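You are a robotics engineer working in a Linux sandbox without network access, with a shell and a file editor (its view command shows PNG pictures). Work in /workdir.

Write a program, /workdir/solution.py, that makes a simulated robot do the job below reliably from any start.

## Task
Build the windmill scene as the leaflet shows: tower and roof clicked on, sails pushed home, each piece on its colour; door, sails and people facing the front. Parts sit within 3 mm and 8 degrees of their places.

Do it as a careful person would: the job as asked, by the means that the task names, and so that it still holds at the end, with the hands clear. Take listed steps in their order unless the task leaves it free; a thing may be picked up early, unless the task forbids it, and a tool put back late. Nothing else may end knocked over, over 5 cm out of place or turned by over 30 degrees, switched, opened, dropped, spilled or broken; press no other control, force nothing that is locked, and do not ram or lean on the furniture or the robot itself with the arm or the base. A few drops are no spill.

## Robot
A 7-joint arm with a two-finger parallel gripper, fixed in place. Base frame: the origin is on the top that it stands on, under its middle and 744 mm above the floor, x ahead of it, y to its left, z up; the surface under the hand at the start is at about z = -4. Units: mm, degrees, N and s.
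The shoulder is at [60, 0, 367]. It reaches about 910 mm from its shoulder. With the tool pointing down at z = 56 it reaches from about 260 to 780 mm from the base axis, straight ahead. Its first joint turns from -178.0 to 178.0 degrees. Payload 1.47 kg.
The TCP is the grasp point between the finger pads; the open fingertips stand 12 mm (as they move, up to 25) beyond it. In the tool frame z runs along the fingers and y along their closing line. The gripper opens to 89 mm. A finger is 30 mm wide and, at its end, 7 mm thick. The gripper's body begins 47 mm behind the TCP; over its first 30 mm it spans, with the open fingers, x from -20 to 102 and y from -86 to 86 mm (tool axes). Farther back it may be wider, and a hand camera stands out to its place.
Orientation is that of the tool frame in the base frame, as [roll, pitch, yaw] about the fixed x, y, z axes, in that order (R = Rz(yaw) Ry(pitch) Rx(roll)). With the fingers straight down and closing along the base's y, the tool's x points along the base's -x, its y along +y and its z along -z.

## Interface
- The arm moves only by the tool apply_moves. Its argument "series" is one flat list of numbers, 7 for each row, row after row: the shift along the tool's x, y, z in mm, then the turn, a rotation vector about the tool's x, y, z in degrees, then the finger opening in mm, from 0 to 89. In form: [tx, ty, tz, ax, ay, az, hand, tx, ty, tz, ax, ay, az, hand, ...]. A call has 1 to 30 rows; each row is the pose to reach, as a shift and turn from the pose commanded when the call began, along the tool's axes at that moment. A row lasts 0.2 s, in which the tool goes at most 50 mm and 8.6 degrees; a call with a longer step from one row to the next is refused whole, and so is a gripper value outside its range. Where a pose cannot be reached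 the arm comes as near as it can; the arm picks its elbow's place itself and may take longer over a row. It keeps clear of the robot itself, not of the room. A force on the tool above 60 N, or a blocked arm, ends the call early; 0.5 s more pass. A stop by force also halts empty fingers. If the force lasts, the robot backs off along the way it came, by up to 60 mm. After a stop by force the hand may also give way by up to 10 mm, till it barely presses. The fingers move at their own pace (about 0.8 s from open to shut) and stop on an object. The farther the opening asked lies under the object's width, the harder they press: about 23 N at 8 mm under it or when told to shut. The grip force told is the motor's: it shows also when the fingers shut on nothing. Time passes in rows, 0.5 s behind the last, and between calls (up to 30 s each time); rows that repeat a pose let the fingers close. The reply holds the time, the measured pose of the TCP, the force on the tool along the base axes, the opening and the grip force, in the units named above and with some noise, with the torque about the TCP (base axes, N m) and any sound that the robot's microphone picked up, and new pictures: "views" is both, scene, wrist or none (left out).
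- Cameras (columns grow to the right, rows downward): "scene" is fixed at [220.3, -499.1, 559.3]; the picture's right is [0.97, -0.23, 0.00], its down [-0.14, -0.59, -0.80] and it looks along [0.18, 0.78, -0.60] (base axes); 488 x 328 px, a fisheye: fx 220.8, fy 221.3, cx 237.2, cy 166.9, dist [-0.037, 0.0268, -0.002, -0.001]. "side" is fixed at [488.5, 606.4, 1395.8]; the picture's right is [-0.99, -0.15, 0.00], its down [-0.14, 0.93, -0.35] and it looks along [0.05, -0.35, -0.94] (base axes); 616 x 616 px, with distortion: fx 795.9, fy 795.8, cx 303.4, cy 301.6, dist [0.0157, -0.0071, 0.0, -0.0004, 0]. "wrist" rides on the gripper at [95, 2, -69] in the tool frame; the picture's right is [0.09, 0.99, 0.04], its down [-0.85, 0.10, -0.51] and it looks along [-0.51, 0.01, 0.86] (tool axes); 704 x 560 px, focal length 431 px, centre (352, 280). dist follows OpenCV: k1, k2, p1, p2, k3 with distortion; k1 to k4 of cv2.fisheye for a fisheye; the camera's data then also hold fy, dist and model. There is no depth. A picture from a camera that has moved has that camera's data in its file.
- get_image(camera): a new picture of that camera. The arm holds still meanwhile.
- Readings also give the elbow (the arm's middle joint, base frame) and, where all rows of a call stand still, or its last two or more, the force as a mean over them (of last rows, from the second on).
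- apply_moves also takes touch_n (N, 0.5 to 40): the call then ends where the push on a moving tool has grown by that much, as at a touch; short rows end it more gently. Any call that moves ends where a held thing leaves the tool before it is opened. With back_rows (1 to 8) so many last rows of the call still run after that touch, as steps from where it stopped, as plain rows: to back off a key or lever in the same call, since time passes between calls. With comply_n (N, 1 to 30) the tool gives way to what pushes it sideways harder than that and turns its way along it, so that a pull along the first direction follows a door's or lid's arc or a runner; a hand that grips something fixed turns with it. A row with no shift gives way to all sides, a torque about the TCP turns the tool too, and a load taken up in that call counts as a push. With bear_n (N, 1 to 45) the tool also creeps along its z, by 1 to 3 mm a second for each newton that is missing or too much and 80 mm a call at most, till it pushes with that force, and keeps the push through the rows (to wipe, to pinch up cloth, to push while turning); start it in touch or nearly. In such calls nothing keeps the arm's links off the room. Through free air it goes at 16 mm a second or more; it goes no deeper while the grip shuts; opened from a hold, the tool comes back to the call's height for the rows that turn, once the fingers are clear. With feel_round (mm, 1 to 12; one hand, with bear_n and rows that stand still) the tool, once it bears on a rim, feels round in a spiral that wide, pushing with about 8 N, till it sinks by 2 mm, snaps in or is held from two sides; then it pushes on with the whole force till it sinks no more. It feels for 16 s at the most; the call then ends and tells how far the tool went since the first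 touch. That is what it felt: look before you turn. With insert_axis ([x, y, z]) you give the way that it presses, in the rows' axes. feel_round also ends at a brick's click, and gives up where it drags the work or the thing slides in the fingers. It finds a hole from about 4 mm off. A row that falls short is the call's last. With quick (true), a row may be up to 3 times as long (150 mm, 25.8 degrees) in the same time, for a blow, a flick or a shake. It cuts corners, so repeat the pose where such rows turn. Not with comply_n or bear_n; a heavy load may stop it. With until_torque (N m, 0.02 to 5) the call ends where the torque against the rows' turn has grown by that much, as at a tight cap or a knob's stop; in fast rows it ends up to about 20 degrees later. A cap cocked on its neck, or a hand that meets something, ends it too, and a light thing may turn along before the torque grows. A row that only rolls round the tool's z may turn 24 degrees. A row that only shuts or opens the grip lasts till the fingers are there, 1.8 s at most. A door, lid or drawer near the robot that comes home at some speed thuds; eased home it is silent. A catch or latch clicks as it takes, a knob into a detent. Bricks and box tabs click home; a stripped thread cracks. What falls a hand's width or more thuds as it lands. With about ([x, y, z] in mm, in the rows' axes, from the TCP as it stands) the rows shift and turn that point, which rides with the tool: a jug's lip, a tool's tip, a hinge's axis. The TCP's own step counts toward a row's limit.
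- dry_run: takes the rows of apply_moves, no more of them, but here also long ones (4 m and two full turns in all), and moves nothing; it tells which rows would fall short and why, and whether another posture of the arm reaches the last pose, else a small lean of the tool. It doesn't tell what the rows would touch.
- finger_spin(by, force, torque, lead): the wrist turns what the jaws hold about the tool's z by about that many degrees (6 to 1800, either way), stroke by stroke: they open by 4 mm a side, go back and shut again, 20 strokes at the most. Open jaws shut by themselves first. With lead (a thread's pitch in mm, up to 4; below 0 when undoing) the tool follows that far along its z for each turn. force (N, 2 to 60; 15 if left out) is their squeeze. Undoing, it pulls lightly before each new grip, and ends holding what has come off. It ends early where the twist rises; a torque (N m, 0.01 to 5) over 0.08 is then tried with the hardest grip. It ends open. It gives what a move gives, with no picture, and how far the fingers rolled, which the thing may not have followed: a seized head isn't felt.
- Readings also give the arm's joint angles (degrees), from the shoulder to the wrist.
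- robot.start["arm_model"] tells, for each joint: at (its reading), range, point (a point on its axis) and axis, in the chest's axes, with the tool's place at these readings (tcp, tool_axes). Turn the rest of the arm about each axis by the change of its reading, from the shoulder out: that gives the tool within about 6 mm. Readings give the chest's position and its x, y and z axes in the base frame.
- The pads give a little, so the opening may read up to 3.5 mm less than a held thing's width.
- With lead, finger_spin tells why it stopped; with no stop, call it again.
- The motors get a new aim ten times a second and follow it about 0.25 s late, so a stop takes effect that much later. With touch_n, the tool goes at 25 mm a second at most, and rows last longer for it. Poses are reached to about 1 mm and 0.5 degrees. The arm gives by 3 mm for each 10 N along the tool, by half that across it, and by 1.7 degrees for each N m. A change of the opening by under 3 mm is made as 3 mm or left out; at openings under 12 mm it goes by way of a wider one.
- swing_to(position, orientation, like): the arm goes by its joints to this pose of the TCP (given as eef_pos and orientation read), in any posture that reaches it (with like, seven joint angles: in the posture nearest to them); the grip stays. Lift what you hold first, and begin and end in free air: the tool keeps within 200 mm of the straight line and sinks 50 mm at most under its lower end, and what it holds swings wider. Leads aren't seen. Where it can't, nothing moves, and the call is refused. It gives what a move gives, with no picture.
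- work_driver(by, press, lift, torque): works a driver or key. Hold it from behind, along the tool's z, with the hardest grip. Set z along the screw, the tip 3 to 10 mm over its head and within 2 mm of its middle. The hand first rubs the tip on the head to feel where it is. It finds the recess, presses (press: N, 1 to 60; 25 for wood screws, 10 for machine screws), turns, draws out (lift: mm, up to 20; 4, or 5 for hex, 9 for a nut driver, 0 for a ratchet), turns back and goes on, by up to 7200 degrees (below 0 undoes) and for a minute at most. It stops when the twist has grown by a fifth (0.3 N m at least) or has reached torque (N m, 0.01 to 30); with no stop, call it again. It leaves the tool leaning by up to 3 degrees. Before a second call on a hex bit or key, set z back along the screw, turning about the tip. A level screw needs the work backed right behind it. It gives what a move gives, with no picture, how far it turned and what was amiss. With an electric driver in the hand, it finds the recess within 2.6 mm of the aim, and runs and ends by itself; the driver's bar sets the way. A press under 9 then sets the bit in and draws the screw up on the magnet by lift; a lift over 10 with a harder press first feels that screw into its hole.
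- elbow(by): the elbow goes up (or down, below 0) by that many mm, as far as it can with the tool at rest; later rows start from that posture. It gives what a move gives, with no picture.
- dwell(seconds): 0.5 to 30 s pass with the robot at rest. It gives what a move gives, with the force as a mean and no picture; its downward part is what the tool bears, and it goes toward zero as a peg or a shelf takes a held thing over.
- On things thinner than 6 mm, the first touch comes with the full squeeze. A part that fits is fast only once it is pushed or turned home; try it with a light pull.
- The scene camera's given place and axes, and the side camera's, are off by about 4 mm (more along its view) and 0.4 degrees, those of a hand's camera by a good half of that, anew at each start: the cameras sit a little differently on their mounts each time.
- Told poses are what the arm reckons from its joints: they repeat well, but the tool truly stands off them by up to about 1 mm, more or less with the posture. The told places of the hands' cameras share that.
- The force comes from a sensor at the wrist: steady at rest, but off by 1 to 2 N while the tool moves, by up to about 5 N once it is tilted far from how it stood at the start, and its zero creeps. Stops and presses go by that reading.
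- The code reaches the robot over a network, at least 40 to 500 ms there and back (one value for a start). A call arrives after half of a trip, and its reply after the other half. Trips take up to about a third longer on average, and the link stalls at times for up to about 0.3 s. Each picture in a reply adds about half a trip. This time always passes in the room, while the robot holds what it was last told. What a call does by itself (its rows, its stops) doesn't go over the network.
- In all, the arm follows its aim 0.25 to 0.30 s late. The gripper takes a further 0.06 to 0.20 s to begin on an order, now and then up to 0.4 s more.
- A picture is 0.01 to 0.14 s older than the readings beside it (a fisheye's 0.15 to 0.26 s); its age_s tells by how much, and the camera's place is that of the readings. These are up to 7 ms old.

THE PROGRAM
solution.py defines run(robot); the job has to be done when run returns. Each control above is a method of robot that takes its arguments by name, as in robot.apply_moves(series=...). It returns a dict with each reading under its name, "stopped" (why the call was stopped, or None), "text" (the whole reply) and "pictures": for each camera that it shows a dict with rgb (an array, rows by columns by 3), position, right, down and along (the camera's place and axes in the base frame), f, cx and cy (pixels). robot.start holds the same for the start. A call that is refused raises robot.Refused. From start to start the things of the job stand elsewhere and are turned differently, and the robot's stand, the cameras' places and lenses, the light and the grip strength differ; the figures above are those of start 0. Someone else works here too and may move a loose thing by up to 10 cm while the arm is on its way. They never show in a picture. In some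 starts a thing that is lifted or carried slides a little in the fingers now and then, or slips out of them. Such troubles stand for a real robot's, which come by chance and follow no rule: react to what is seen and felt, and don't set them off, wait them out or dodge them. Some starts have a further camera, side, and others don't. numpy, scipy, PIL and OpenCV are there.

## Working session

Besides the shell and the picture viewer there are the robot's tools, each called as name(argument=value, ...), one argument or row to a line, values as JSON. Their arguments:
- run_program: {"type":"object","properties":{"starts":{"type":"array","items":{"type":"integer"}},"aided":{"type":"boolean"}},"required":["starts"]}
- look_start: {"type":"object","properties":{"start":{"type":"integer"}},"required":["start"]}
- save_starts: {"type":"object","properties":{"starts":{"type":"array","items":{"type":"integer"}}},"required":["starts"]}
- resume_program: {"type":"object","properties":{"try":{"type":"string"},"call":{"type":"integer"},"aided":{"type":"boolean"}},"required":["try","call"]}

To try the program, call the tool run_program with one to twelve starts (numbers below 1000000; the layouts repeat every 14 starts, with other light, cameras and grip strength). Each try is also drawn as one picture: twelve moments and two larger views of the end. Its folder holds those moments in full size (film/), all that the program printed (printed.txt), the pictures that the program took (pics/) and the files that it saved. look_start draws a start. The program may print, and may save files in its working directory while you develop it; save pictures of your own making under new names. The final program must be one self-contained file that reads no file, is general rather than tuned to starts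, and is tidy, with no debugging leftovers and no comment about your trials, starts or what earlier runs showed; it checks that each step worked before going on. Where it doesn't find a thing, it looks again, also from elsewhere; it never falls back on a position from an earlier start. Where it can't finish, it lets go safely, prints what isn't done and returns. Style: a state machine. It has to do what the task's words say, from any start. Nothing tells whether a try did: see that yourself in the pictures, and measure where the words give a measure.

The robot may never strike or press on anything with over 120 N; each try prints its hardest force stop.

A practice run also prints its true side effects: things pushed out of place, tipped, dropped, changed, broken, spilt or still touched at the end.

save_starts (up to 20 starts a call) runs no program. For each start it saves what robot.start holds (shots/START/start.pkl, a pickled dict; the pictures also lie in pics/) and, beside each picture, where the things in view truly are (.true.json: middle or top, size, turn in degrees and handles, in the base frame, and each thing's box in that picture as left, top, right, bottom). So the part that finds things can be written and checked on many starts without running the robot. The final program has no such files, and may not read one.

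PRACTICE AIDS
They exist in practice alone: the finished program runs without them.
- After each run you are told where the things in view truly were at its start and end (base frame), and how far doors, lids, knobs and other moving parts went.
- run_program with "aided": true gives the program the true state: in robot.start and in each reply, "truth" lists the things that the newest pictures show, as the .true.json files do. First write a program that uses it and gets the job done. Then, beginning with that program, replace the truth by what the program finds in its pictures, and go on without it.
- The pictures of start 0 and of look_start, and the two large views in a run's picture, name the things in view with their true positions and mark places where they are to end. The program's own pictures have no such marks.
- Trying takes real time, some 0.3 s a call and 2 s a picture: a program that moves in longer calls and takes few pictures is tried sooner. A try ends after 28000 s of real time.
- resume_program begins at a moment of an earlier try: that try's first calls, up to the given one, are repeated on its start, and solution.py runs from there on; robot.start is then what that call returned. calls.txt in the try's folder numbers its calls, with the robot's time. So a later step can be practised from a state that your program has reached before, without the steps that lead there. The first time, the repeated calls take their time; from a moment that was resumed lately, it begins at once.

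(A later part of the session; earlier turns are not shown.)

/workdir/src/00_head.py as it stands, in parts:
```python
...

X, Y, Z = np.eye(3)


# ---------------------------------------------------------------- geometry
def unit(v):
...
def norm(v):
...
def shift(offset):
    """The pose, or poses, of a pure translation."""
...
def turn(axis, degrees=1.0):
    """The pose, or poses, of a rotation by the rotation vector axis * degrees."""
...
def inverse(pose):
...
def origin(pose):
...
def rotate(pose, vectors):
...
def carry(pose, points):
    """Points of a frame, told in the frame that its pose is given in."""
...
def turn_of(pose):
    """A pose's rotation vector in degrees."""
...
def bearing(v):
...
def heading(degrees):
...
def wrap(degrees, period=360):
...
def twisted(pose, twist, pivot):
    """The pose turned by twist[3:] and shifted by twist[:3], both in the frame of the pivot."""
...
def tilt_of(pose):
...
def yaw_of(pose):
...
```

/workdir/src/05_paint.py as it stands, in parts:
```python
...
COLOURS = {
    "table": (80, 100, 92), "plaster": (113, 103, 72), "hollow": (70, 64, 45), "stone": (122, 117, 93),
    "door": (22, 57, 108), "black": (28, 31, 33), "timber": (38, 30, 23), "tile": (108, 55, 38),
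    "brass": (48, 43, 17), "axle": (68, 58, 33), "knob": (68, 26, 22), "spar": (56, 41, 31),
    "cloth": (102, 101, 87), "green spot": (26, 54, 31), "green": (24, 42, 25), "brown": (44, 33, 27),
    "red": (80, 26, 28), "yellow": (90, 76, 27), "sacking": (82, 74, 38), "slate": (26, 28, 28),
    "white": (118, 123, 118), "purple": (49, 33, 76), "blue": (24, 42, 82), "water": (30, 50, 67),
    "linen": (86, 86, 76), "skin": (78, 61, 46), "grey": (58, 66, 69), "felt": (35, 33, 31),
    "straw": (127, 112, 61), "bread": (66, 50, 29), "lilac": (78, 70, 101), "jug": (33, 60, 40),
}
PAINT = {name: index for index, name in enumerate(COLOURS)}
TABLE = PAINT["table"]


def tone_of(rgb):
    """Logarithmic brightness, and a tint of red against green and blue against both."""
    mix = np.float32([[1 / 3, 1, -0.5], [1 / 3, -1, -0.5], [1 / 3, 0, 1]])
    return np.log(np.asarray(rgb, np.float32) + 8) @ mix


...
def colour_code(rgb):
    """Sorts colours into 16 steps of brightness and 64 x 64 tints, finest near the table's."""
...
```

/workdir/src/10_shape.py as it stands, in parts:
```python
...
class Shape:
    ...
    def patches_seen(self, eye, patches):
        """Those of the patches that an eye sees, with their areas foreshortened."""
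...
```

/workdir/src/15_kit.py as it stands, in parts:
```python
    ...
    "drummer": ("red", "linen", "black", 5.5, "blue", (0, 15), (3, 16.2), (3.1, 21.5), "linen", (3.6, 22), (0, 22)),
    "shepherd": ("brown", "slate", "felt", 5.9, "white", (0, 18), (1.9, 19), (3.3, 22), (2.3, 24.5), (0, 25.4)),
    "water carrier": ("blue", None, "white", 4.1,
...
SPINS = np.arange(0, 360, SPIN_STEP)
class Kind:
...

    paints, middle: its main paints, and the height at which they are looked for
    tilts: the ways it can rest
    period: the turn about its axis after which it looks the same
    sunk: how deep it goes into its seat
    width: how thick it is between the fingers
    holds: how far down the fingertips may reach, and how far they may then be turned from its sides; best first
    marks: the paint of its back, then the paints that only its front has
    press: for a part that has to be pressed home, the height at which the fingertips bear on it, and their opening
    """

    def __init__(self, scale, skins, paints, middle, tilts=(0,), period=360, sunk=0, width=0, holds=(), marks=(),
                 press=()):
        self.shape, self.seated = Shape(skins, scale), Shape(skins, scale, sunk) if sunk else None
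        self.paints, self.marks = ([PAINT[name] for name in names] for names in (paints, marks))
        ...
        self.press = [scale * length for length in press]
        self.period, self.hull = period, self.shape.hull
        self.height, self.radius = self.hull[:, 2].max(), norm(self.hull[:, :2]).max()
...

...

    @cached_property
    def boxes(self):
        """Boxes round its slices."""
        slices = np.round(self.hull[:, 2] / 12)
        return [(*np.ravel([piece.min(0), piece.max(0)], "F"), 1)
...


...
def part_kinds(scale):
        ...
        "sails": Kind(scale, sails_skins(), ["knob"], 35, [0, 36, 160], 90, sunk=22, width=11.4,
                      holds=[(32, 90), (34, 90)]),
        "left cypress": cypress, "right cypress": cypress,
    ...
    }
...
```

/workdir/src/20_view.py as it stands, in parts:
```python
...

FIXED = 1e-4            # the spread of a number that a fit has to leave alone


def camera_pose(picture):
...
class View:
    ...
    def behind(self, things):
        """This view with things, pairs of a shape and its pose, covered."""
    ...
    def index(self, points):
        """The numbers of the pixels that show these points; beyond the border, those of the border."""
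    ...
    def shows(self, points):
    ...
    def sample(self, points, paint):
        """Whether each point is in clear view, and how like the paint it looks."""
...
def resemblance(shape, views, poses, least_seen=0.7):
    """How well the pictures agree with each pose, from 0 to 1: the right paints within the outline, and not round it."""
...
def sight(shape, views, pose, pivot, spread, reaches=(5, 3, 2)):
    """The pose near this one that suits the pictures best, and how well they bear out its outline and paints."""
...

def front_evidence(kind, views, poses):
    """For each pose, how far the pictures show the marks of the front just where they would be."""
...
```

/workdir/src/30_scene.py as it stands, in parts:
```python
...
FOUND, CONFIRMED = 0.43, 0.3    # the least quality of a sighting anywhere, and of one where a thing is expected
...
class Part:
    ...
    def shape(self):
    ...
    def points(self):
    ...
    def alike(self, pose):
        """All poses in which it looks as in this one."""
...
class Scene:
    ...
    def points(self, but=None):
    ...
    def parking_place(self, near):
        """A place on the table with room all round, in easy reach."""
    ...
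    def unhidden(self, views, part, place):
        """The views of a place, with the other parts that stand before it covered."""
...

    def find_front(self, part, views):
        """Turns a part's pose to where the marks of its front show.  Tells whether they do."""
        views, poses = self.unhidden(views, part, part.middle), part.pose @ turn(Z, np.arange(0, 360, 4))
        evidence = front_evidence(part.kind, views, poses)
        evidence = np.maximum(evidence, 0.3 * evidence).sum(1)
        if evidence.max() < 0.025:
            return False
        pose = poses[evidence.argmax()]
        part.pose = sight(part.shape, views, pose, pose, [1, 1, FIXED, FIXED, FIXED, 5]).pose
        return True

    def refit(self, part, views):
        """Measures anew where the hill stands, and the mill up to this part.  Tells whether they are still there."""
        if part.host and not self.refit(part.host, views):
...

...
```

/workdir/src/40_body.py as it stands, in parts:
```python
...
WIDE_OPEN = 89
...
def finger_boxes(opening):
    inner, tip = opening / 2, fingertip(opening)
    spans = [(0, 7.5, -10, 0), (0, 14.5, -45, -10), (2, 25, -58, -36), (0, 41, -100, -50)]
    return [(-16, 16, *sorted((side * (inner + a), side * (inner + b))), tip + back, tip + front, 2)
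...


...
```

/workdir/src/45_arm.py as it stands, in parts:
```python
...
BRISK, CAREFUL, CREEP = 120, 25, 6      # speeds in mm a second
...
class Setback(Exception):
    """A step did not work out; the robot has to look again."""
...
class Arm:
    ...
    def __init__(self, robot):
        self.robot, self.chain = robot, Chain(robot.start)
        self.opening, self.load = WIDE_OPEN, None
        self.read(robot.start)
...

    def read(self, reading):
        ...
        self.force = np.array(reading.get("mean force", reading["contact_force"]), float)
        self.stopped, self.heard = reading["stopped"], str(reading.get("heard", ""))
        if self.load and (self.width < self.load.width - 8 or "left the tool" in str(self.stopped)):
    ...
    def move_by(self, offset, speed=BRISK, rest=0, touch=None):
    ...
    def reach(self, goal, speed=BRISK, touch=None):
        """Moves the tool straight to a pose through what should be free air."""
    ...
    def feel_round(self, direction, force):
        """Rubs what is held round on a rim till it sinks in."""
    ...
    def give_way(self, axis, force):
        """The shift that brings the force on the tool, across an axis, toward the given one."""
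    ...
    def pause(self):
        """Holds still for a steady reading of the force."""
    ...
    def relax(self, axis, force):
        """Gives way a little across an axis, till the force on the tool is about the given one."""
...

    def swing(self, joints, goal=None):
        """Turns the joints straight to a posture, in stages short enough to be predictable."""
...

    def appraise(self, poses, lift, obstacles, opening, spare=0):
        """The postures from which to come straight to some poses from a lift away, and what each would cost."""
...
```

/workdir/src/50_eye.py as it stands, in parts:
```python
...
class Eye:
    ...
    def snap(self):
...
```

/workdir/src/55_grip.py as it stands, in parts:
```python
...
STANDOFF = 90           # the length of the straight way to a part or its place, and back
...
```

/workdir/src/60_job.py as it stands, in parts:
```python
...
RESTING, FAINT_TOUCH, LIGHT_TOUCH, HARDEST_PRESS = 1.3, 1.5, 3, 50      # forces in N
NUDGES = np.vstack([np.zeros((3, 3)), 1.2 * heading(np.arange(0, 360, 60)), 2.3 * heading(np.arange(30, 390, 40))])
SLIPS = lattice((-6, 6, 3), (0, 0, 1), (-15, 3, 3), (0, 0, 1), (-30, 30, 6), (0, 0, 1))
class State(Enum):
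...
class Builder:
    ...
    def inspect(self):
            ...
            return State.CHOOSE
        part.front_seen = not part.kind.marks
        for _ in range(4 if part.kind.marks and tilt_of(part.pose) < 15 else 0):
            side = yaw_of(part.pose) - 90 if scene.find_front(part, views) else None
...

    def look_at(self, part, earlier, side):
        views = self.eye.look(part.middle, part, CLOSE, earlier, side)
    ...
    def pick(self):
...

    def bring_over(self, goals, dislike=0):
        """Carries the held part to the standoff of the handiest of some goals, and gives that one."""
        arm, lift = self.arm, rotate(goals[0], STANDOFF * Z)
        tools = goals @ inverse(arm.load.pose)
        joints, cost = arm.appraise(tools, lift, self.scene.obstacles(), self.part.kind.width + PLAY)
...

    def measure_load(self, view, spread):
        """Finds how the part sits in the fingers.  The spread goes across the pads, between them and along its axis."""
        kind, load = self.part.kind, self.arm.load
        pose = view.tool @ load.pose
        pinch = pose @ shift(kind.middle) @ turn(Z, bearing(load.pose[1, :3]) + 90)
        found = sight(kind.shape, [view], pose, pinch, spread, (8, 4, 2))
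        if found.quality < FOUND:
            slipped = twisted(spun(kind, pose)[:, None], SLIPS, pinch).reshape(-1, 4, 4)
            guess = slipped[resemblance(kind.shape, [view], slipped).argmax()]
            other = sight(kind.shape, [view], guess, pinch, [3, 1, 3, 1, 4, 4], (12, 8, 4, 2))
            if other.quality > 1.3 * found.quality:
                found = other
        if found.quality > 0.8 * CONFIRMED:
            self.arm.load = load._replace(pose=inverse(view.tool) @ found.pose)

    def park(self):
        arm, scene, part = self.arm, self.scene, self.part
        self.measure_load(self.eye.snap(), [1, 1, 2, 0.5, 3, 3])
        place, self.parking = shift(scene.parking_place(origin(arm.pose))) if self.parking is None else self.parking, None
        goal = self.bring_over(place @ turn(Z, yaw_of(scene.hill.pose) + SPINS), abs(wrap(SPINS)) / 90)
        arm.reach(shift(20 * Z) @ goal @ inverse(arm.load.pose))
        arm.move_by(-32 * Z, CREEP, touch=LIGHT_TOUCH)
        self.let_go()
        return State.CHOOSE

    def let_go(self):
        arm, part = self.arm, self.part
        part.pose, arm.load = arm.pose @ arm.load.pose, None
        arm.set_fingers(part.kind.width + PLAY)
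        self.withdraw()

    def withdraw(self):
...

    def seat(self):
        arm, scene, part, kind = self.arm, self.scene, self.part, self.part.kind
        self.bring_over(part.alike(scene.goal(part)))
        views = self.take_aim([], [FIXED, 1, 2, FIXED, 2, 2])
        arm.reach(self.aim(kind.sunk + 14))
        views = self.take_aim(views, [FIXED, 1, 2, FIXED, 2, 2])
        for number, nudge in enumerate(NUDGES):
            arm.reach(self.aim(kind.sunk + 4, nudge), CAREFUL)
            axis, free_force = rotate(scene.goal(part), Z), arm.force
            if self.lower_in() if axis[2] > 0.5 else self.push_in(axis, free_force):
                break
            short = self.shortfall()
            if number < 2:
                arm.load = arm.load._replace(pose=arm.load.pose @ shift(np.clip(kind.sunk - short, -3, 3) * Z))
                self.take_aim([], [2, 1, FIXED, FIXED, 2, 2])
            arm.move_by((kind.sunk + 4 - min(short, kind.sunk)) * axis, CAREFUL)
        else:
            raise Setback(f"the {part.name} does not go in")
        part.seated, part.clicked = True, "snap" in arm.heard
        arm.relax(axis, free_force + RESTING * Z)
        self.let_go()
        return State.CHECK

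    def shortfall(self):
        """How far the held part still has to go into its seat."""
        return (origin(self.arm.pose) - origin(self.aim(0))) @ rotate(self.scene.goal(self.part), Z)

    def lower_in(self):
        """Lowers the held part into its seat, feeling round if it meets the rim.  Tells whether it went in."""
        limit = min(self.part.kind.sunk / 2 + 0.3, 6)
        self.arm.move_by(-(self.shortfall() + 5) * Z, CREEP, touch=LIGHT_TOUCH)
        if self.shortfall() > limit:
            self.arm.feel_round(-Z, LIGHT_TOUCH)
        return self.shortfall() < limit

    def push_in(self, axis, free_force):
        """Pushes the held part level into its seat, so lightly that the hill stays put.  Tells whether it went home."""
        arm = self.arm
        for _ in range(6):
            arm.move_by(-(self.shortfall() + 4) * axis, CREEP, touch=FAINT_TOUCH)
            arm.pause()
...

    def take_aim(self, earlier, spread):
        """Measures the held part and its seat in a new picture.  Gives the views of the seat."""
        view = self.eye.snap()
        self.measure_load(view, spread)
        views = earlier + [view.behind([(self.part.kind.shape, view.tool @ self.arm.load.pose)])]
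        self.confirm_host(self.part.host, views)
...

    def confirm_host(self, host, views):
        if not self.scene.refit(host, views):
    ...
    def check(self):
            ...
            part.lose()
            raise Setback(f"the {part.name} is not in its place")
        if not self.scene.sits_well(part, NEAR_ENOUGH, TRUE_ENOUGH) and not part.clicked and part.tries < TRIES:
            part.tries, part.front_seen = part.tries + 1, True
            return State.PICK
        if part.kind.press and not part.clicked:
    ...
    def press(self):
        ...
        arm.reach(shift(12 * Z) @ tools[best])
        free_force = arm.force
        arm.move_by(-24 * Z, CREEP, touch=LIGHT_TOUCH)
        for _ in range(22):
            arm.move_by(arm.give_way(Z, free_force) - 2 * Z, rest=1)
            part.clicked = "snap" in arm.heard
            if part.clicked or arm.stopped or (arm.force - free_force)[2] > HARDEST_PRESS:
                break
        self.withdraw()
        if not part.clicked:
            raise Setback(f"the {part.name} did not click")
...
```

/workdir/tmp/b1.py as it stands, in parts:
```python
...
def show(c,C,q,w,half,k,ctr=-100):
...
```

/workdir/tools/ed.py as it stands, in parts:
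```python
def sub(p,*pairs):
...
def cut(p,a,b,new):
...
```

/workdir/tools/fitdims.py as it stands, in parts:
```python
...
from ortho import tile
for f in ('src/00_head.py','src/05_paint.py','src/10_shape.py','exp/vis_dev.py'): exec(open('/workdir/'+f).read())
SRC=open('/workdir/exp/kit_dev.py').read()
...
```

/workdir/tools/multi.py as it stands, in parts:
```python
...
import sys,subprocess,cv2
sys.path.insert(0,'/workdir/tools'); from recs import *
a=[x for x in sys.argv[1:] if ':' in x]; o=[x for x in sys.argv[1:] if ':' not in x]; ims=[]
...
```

```bash
cd /workdir && cat > tmp/e1.py <<'E'
import sys; sys.path.insert(0,'/workdir/tools')
from ed import *
sub('src/05_paint.py',('"door": (22, 57, 108)','"door": (20, 44, 77)'),('"brass": (48, 43, 17), "axle": (68, 58, 33)','"brass": (49, 43, 18), "axle": (100, 85, 42)'),
 ('"white": (118, 123, 118)','"white": (112, 116, 109)'),('''"jug": (33, 60, 40),
''','''"jug": (33, 60, 40),
    "wool": (104, 106, 94),
'''))
sub('src/15_kit.py',('"felt", 5.9, "white"','"felt", 5.9, "wool"'))
sub('src/40_body.py',('(0, 41, -100, -50)]','(min(0, 8.5 - opening / 4), 41, -100, -52)]'))
sub('src/20_view.py',('''    @cached_property
    def codes(self):
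        return colour_code(cv2.GaussianBlur(np.float32(self.rgb), (0, 0), 0.8) * np.float32(self.camera.gain))
''','''    def colours(self):
        return cv2.GaussianBlur(np.float32(self.rgb), (0, 0), 0.8) * np.float32(self.camera.gain)

    @cached_property
    def codes(self):
        return colour_code(self.colours())

    def tinted(self, points, paint):
        """This view with its tint shifted a little, so that these points look more like the paint."""
        view, colours = copy(self), self.colours() + DARK
        seen = colours.reshape(-1, 3)[self.index(points[self.shows(points)])]
        if len(seen):
            change = np.log(np.add(list(COLOURS.values())[paint], DARK) / np.median(seen, 0))
            view.codes = colour_code(colours * np.exp(np.clip(change - change.mean(), -0.1, 0.1)) - DARK)
        return view
'''))
sub('src/05_paint.py',('TABLE = PAINT["table"]\n','TABLE = PAINT["table"]\nDARK = 8                # added to every colour, so that the grain of dark ones counts less\n'),('np.float32) + 8) @ mix','np.float32) + DARK) @ mix'))
cut('src/20_view.py','def front_evidence',None,'''def painted(shape, paints, view, pose):
    """The patches of some paints that a view sees, placed in its camera's frame; their areas are shares of them all."""
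    patches, frame = pick(shape.patches, np.isin(shape.patches.paint, paints)), inverse(view.pose) @ pose
    seen = shape.patches_seen(origin(inverse(frame)), patches)
    return seen._replace(middle=carry(frame, seen.middle), area=seen.area / patches.area.sum())


def front_evidence(kind, view, poses):
    """For each pose, how far a picture shows the marks of the front just where they would be."""
    back, *marks = kind.marks
    if kind.press:
        view = view.tinted(painted(kind.shape, back, view, poses[0]).middle, back)
    evidence = np.zeros(len(poses))
    for row, pose in enumerate(poses):
        seen = painted(kind.shape, marks, view, pose)
        clear, like = view.sample(seen.middle, seen.paint)
        evidence[row] = seen.area @ (like * like / (like + view.sample(seen.middle, back)[1] + 0.05) - 0.35 * clear)
    return np.maximum(evidence, 0.3 * evidence)
''')
cut('src/30_scene.py','    def find_front(','    def refit(','''    def find_front(self, part, views):
        """Turns a part's pose to where the marks of its front show.  Tells whether they do."""
        turns = np.arange(-180, 180, 4)
        views, poses = self.unhidden(views, part, part.middle), part.pose @ turn(Z, turns)
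        evidence = sum((front_evidence(part.kind, view, poses) for view in views), np.zeros(len(poses)))
        best = evidence.argmax()
        if evidence[best] < 0.025:
            return False
        if not part.seated or abs(turns[best]) > 30:
            part.pose = sight(part.shape, views, poses[best], poses[best], [1, 1, FIXED, FIXED, FIXED, 5]).pose
        return True

''')
sub('src/45_arm.py',('''        self.opening, self.load = WIDE_OPEN, None''','''        self.opening, self.load, self.clicks = WIDE_OPEN, None, 0'''),
('''        self.stopped, self.heard = reading["stopped"], str(reading.get("heard", ""))''','''        self.stopped = reading["stopped"]
        self.clicks += "snap" in str(reading.get("heard"))'''))
cut('src/45_arm.py','    def swing(','    def appraise(','''    def swing(self, joints, goal=None, splits=5):
        """Turns the joints straight to a posture.  A way that is too long to be predictable, or is refused, is halved."""
        pose = self.chain.poses(joints[None])[0] if goal is None else goal
        if abs(joints - self.joints)[:6].max() < 60 and self.swing_to(pose, joints):
            return
        if splits:
            self.swing((self.joints + joints) / 2, None, splits - 1)
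            self.swing(joints, goal, splits - 1)
        elif norm(origin(pose) - origin(self.aim)) < 60 and norm(turn_of(inverse(self.aim) @ pose)) < 30:
            self.reach(pose)
        else:
            raise Setback("the arm finds no way")

    def swing_to(self, pose, joints):
        """Tells whether the robot took the order."""
        angles = Rotation.from_matrix(pose[:3, :3]).as_euler("xyz", degrees=True)
        try:
            self.read(self.robot.swing_to(position=origin(pose).tolist(), orientation=angles.tolist(), like=joints.tolist()))
        except self.robot.Refused:
            return False
        self.aim = self.pose if self.stopped else pose
        if self.stopped:
            raise Setback(self.stopped)
        return True

''')
cut('src/60_job.py','''        part.front_seen = not part.kind.marks
''','    def look_at(','''        part.front_seen = not part.kind.marks or self.seek_front(part, views)
        return State.PICK

    def seek_front(self, part, views):
        """Adds views from round a standing part till one faces its front.  Tells whether that was seen."""
        side = None
        for _ in range(4 if tilt_of(part.pose) < 15 else 0):
            side = yaw_of(part.pose) - 90 if self.scene.find_front(part, views) else None
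            sides = np.array([bearing(origin(view.pose) - part.middle) for view in views])
            if side is not None and abs(wrap(sides - side)).min() < 55:
                break
            views += self.look_at(part, views, side)
        return side is not None

''')
cut('src/60_job.py','    def measure_load(','    def let_go(','''    def measure_load(self, view, spread):
        """Finds how the part sits in the fingers.  The spread goes across the pads, between them and along its axis."""
        kind, load = self.part.kind, self.arm.load
        pose = view.tool @ load.pose
        pinch = pose @ shift(kind.middle) @ turn(Z, bearing(load.pose[1, :3]) + 90)
        found = sight(kind.shape, [view], pose, pinch, spread, (8, 4, 2))
        if found.quality < FOUND:
            slipped = twisted(pose, SLIPS, pinch)
            guess = slipped[resemblance(kind.shape, [view], slipped).argmax()]
            other = sight(kind.shape, [view], guess, pinch, [3, 1, 3, 1, 4, 4], (12, 8, 4, 2))
            if other.quality > 1.25 * max(found.quality, CONFIRMED):
                found = other
        if found.quality > CONFIRMED:
            self.arm.load = load._replace(pose=inverse(view.tool) @ found.pose)

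    def park(self):
        arm, scene, kind = self.arm, self.scene, self.part.kind
        self.measure_load(self.eye.snap(), kind.slack)
        place, self.parking = self.parking, None
        if place is None:
            place = shift(scene.parking_place(origin(arm.pose) + self.random.normal(0, 100, 3)))
        hanging = turn(X, 180) @ arm.load.pose
        hanging = shift([*-carry(hanging, kind.middle)[:2], -carry(hanging, kind.hull)[:, 2].min()]) @ hanging
        standing = place @ turn(Z, yaw_of(scene.hill.pose) + SPINS)
        goal = self.bring_over(np.vstack([standing, standing @ hanging]), np.r_[abs(wrap(SPINS)) / 90, 50 + 0 * SPINS])
        arm.reach(shift(40 * Z) @ goal @ inverse(arm.load.pose))
        arm.move_by(-55 * Z, CREEP, touch=LIGHT_TOUCH)
        self.let_go()
        return State.CHOOSE

''')
sub('src/60_job.py',('''    def bring_over(self, goals, dislike=0):
        """Carries the held part to the standoff of the handiest of some goals, and gives that one."""
        arm, lift = self.arm, rotate(goals[0], STANDOFF * Z)
''','''    def bring_over(self, goals, axis, dislike=0):
        """Carries the held part to the standoff of the handiest of some goals, and gives that one."""
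        arm, lift = self.arm, STANDOFF * axis
'''),('standing @ hanging]), np.r_','standing @ hanging]), Z, np.r_'))
cut('src/60_job.py','    def seat(','    def confirm_host(','''    def seat(self):
        arm, scene, part, kind = self.arm, self.scene, self.part, self.part.kind
        self.bring_over(part.alike(scene.goal(part)), self.axis())
        views, clicks = self.take_aim([], kind.slack), arm.clicks
        for nudge in NUDGES:
            arm.reach(self.aim(kind.sunk + 14))
            self.take_aim(views, kind.slack)
            arm.reach(self.aim(kind.sunk + 4, nudge), CAREFUL)
            views, free_force = [], arm.force
            if self.lower_in() if self.axis()[2] > 0.5 else self.push_in(free_force):
                break
            arm.move_by((kind.sunk + 6 - min(self.shortfall(), kind.sunk)) * self.axis(), CAREFUL)
        else:
            raise Setback(f"the {part.name} does not go in")
        part.seated, part.clicked = True, arm.clicks > clicks
        arm.relax(self.axis(), free_force + RESTING * Z)
        self.let_go()
        return State.CHECK

    def lower_in(self):
        """Lowers the held part into its seat, feeling round if it meets the rim.  Tells whether it went in."""
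        arm, sunk = self.arm, self.part.kind.sunk
        limit = min(sunk / 2 + 0.3, 6)
        arm.move_by(-(self.shortfall() + 5) * Z, CREEP, touch=LIGHT_TOUCH)
        if self.shortfall() > limit:
            arm.feel_round(-Z, LIGHT_TOUCH)
        if self.shortfall() < limit:
            return True
        arm.load = arm.load._replace(pose=arm.load.pose @ shift(np.clip(sunk - self.shortfall(), -3, 3) * Z))
        self.measure_load(self.eye.snap(), [2, 1, FIXED, FIXED, 2, 2])
        return False

    def push_in(self, free_force):
        """Pushes the held part level into its seat, so lightly that the hill stays put.  Tells whether it went home."""
        arm, stuck = self.arm, 0
        for _ in range(16):
            before = self.shortfall()
            free = arm.move_by(-min(before + 7, 16) * self.axis(), CREEP / 2, touch=FAINT_TOUCH)
            stuck = stuck + 1 if before - self.shortfall() < 2.8 else 0
            if self.shortfall() < -5 or stuck > (0 if self.shortfall() < 5 else 2):
                break
            if not free:
                arm.pause()
                aside = arm.give_way(self.axis(), free_force)
                arm.move_by(0.7 * aside / max(norm(aside), 0.06) + 1.5 * self.axis(), rest=1)
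        return self.shortfall() < 5

    def axis(self):
        """The way out of the part's seat."""
        return rotate(self.scene.goal(self.part), Z)

    def aim(self, clearance, nudge=(0, 0)):
        """The tool's pose that holds the part so far short of its place, nudged across and between the pads."""
        load = self.arm.load
        between = unit(load.pose[1, :3] * [1, 1, 0])
        offset = clearance * Z + nudge[0] * np.cross(between, Z) + nudge[1] * between
        return self.scene.goal(self.part, self.arm.pose @ load.pose) @ shift(offset) @ inverse(load.pose)

    def shortfall(self):
        """How far the held part still has to go into its seat."""
        return (origin(self.arm.pose) - origin(self.aim(0))) @ self.axis()

    def take_aim(self, earlier, spread):
        """Measures the held part and its seat in a new picture.  Gives the views of the seat."""
        view = self.eye.snap()
        self.measure_load(view, spread)
        views = earlier + [view.behind([(self.part.kind.shape, view.tool @ self.arm.load.pose)])]
        self.confirm_host(self.part.host, views)
        return views

''')
sub('src/60_job.py',('''NUDGES = np.vstack([np.zeros((3, 3)), 1.2 * heading(np.arange(0, 360, 60)), 2.3 * heading(np.arange(30, 390, 40))])''',
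'''NUDGES = [(0, 0), (0, 0), (1.8, 0), (-1.8, 0), (0, 1.5), (0, -1.5), (3.6, 0), (-3.6, 0)]'''),
('self.take_aim([], kind.slack), arm','self.take_aim([]), arm'),('self.take_aim(views, kind.slack)','self.take_aim(views)'),
('def take_aim(self, earlier, spread):','def take_aim(self, earlier):'),('''        self.measure_load(view, spread)
        views = earlier''','''        self.measure_load(view, self.part.kind.slack)
        views = earlier'''),
('''            raise Setback(f"the {part.name} is not in its place")
''','''            raise Setback(f"the {part.name} is not in its place")
        if part.kind.marks and not part.clicked:
            self.seek_front(part, views)
'''),
('''        free_force = arm.force
        arm.move_by(-24 * Z, CREEP, touch=LIGHT_TOUCH)
        for _ in range(22):
            arm.move_by(arm.give_way(Z, free_force) - 2 * Z, rest=1)
            part.clicked = "snap" in arm.heard
            if part.clicked or arm.stopped or (arm.force - free_force)[2] > HARDEST_PRESS:
                break
        self.withdraw()
''','''        free_force, clicks = arm.force, arm.clicks
        arm.move_by(-24 * Z, CREEP, touch=LIGHT_TOUCH)
        for _ in range(22):
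            if arm.clicks > clicks or (arm.force - free_force)[2] > HARDEST_PRESS:
                break
            if not arm.move_by(arm.give_way(Z, free_force) - 2 * Z, rest=1):
                break
        part.clicked = arm.clicks > clicks
        self.withdraw()
'''))
sub('src/15_kit.py',('''    press: for a part that has to be pressed home, the height at which the fingertips bear on it, and their opening
''','''    press: for a part that has to be pressed home, the height at which the fingertips bear on it, and their opening
    slack: how far it may shift and turn in the fingers: across the pads, between them and along its axis
'''),('''                 press=()):''','''                 press=(), slack=(FIXED, 1, 2, FIXED, 2, 2)):'''),
('self.period, self.hull = period, self.shape.hull','self.period, self.slack, self.hull = period, slack, self.shape.hull'),
('holds=[(32, 90), (34, 90)]),','holds=[(32, 90), (34, 90)], slack=(0.2, 0.5, 0.2, FIXED, 0.1, 2)),'))
sub('src/20_view.py',('''
FIXED = 1e-4            # the spread of a number that a fit has to leave alone
''',''))
sub('src/00_head.py',('X, Y, Z = np.eye(3)\n','X, Y, Z = np.eye(3)\nFIXED = 1e-4            # the spread of a number that a fit has to leave alone\n'))
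E
python tmp/e1.py && ./build.sh; f(){ grep -v -E "off|posture|genexpr|apply_m|refit (tower|roof)" | sed 's/  */ /g; s/ call [0-9]* \[.*//; s/ t [0-9]* cpu.*//' | cut -c1-140 | tr '\n' ';' | sed -E 's/( pic [0-9]+;)( pic [0-9]+;)+/\1..\2/g'; echo; }; awk '/== CHECK sails/{on=1} /== INSPECT (left|right)/{if(on)exit} on' runs/018_start57/log.txt | f | cut -c1-2500;  awk '/== SEAT sack/{on=1} /== INSPECT well/{if(on)exit} on' runs/018_start50/log.txt | f | cut -c1-1200; awk '/== REVIEW/{on=1} on' runs/018_start53/log.txt | grep -v "SITS.*True" | f | cut -c1-700
```

```text
2054 solution.py
== CHECK sails call 401; pic 63;.. pic 64; refit hill 2 q 0.12 [-1.9 -1. -0. ] [-0. -0. 0.4] ERR [ -9.2 -22.8 2.2] yaw 6.3 tilt 0.0/0; LOST hill confirm_host;SETBACK check: the hill is no longer where it was;== RECOVER sails call 406;== SEARCH sails call 406; pic 65;.. pic 76; refit hill 12 q 0.60 [-3.6 22.9 0.1] [-0. -0. -5.8] ERR [-0.7 -0.5 2.2] yaw 0.1 tilt 0.0/0;== CHECK sails call 432; pic 77;.. pic 78; refit hill 2 q 0.63 [ 0.3 -0.2 -0.4] [0. 0. 0.1] ERR [-0.5 -0.8 1.9] yaw 0.2 tilt 0.0/0; LOST sails check;SETBACK check: the sails is not in its place;== RECOVER sails call 440;== SEARCH sails call 440; pic 79;.. pic 94; search sails 16 True [0.45, 0.17, 0.16, 0.1] [314.7 235. 58. ] ERR [-0.5 -1.7 -0.4] yaw 1.9 tilt 42.1/47;== INSPECT sails call 477; pic 95;.. pic 96; search sails 2 True [0.4, 0.24, 0.23, 0.2, 0.55] [313.8 234.9 58.1] ERR [-0.1 -1. 0.9] yaw -0.2 tilt 46.8/47;== PICK sails call 485; grip cost 6.1 pitch 45 aside 11 h 32 spin -150 [ 46.5 -7. -1.7 154.7 -6.6 32.6 40.4]; pic 97; confirm_place sails 1 q 0.50 [-0.2 0.3 0. ] [0. 0. 0.] ERR [-0.3 -0.7 0.9] yaw -0.2 tilt 46.8/47; gripped 17.2 27.8 of 18.0;== SEAT sails call 493; pic 98; measure_load sails 1 q 0.18 [-0. 0.9 -0.3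] [0. 0.7 1.3] ERR [12.6 -3.6 9.8] yaw -30.8 tilt 89.7/71; measure_load sails 1 q 0.53 [ 0. 0. -0.] [1.1 5.9 5.1] ERR [-2.9 -0.4 -1.3] yaw -0.3 tilt 71.3/71; refit hill 1 q 0.56 [ 0.3 -0.2 0. ] [ 0. 0. -0.1] ERR [-0.3 -1.1 1.9] yaw 0.1 tilt 0.0/0; pic 99; measure_load sails 1 q 0.48 [ 0. 0. -0.] [-0. 0.1 -0. ] ERR [-2.9 2. -1.3] yaw -0.7 tilt 90.3/90; refit hill 2 q 0.77 [-0.7 -0.5 -0.5] [ 0. 0. -0.4] ERR [-1.2 -1.2 1.4] yaw -0.3 tilt 0.0/0;== CHECK sails call 518; pic 100;.. pic 101; refit hill 2 q 0.67 [0.4 3.1 0.5] [ 0. 0. -0.2] ERR [-0.3 -0.7 1.9] yaw -0.5 tilt 0.0/0; SITS sails False [-1.3 1.4 2.3] [-1.9 -1.4 -0.3];== PICK sails call 525; grip cost 4.8 pitch 60 aside 13 h 32 spin -120 [ 18.1 -6.3 -4.5 165.5 72. 45.2 -102.6]; pic 102; confirm_place sails 1 q 0.45 [-0.8 -1. -0. ] [ 0. -0. 0.] ERR [-1. -1.4 0.6] yaw 0.1 tilt 91.9/92; gripped 17.2 27.9 of 18.0;== SEAT sails call 534; pic 103; measure_load sails 1 q 0.31 [-0. -0.4 0.1] [-0. 0.1 0.8] ERR [-0.6 -1.4 0.3] yaw -0.1 tilt 90.1/90; measure_load sails 1 q 0.35 [ 1.3 -0.9 -0.1] [ 1.3 -0.5 1.5] ERR [-3.2 0.4 -5.7] yaw 1.5 tilt 86.1/90; refit hill 1 q 0.56 [-0.2 -0.7 0.4] [ 0. 0. -0.1] ERR [-0.8 -1.2 2.3] yaw -0.6 tilt 0.0/0; pic 104; measure_load sails 1 q 0.33 [ 0. -0.2 0. ] [-0. 0. 0.2] ERR [-0.9 -1.4 0.6] yaw -0.
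== SEAT sack call 389; pic 81; measure_load sack 1 q 0.35 [-0. 0.1 0.4] [-0. 0.3 0. ] ERR [-0.3 0.6 1.4] yaw 0.0 tilt 0.3/0; measure_load sack 1 q 0.34 [ 1.2 -0.2 -0.9] [ 0.2 21.3 1.2] ERR [1.5 0.4 1.1] yaw 0.0 tilt 8.8/0; refit hill 1 q 0.64 [-0.1 0.1 0.2] [ 0. -0. 0.1] ERR [0.5 0.8 1. ] yaw -0.0 tilt 0.0/0; pic 82; measure_load sack 1 q 0.32 [-0. -0. 0.] [0. 0.4 0. ] ERR [-0.8 0.1 1.3] yaw 0.0 tilt 0.5/0; measure_load sack 1 q 0.22 [-10.5 -0.2 -3.1] [0.1 5.6 0.7] ERR [ 7. -2.2 -5.1] yaw 0.0 tilt 24.4/0; refit hill 2 q 0.59 [0.2 0.5 0.2] [-0. 0. 0.2] ERR [1. 0.7 1.2] yaw 0.2 tilt 0.0/0;== CHECK sack call 400; pic 83;.. pic 84; refit hill 2 q 0.59 [ 0.5 -0.4 0.2] [-0. 0. -0.2] ERR [0.5 0.2 1.4] yaw -0.0 tilt 0.0/0; LOST sack check;SETBACK check: the sack is not in its place;== RECOVER sack call 406;== SEARCH sack call 406; pic 85;.. pic 100;== CHECK sack call 447; pic 101;.. pic 102; refit hill 2 q 0.64 [ 0.3 -0.7 0.3] [-0. 0. -0.] ERR [-0.1 -0.1 1.7] yaw -0.0 tilt 0.0/0; SITS sack True [-0.9 -0.2 1.4] [ 0.7 -0.5 0. ];
== REVIEW miller call 614; pic 132;.. pic 135; refit hill 4 q 0.65 [-0.2 -0.5 0. ] [-0. 0. 0.] ERR [ 0. -0.4 1.3] yaw -0.0 tilt 0.0/0; SITS sails False [ 0.6 -1.4 -0.4] [ 2.2 0.3 -6.9];== CHECK sails call 623; pic 136;.. pic 137; refit hill 2 q 0.58 [-0.2 -0.5 0.2] [ 0. -0. -0.] ERR [ 0. -1. 1.5] yaw -0.1 tilt 0.0/0; SITS sails False [ 0.7 -1. -0.1] [ 2. 0. -6.9];== PICK sails call 629; grip cost 3.3 pitch 45 aside 11 h 32 spin 90 [ 61.1 -6.2 -6.6 163.4 98.5 38.6 -139.6]; pic 138; confirm_place sails 1 q 0.46 [-0.1 -1.6 -0. ] [ 0. -0. 0.] ERR [ 0.6 -1.5 -0.1] yaw -0.5 tilt 92.0/92; gripped 19.5 28.2 of 20.1;== SEAT sails call 639; pic 139; measure_load sails 1 q 0.33 [-0. -0.6 -1.1] [0. 0.4 
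```

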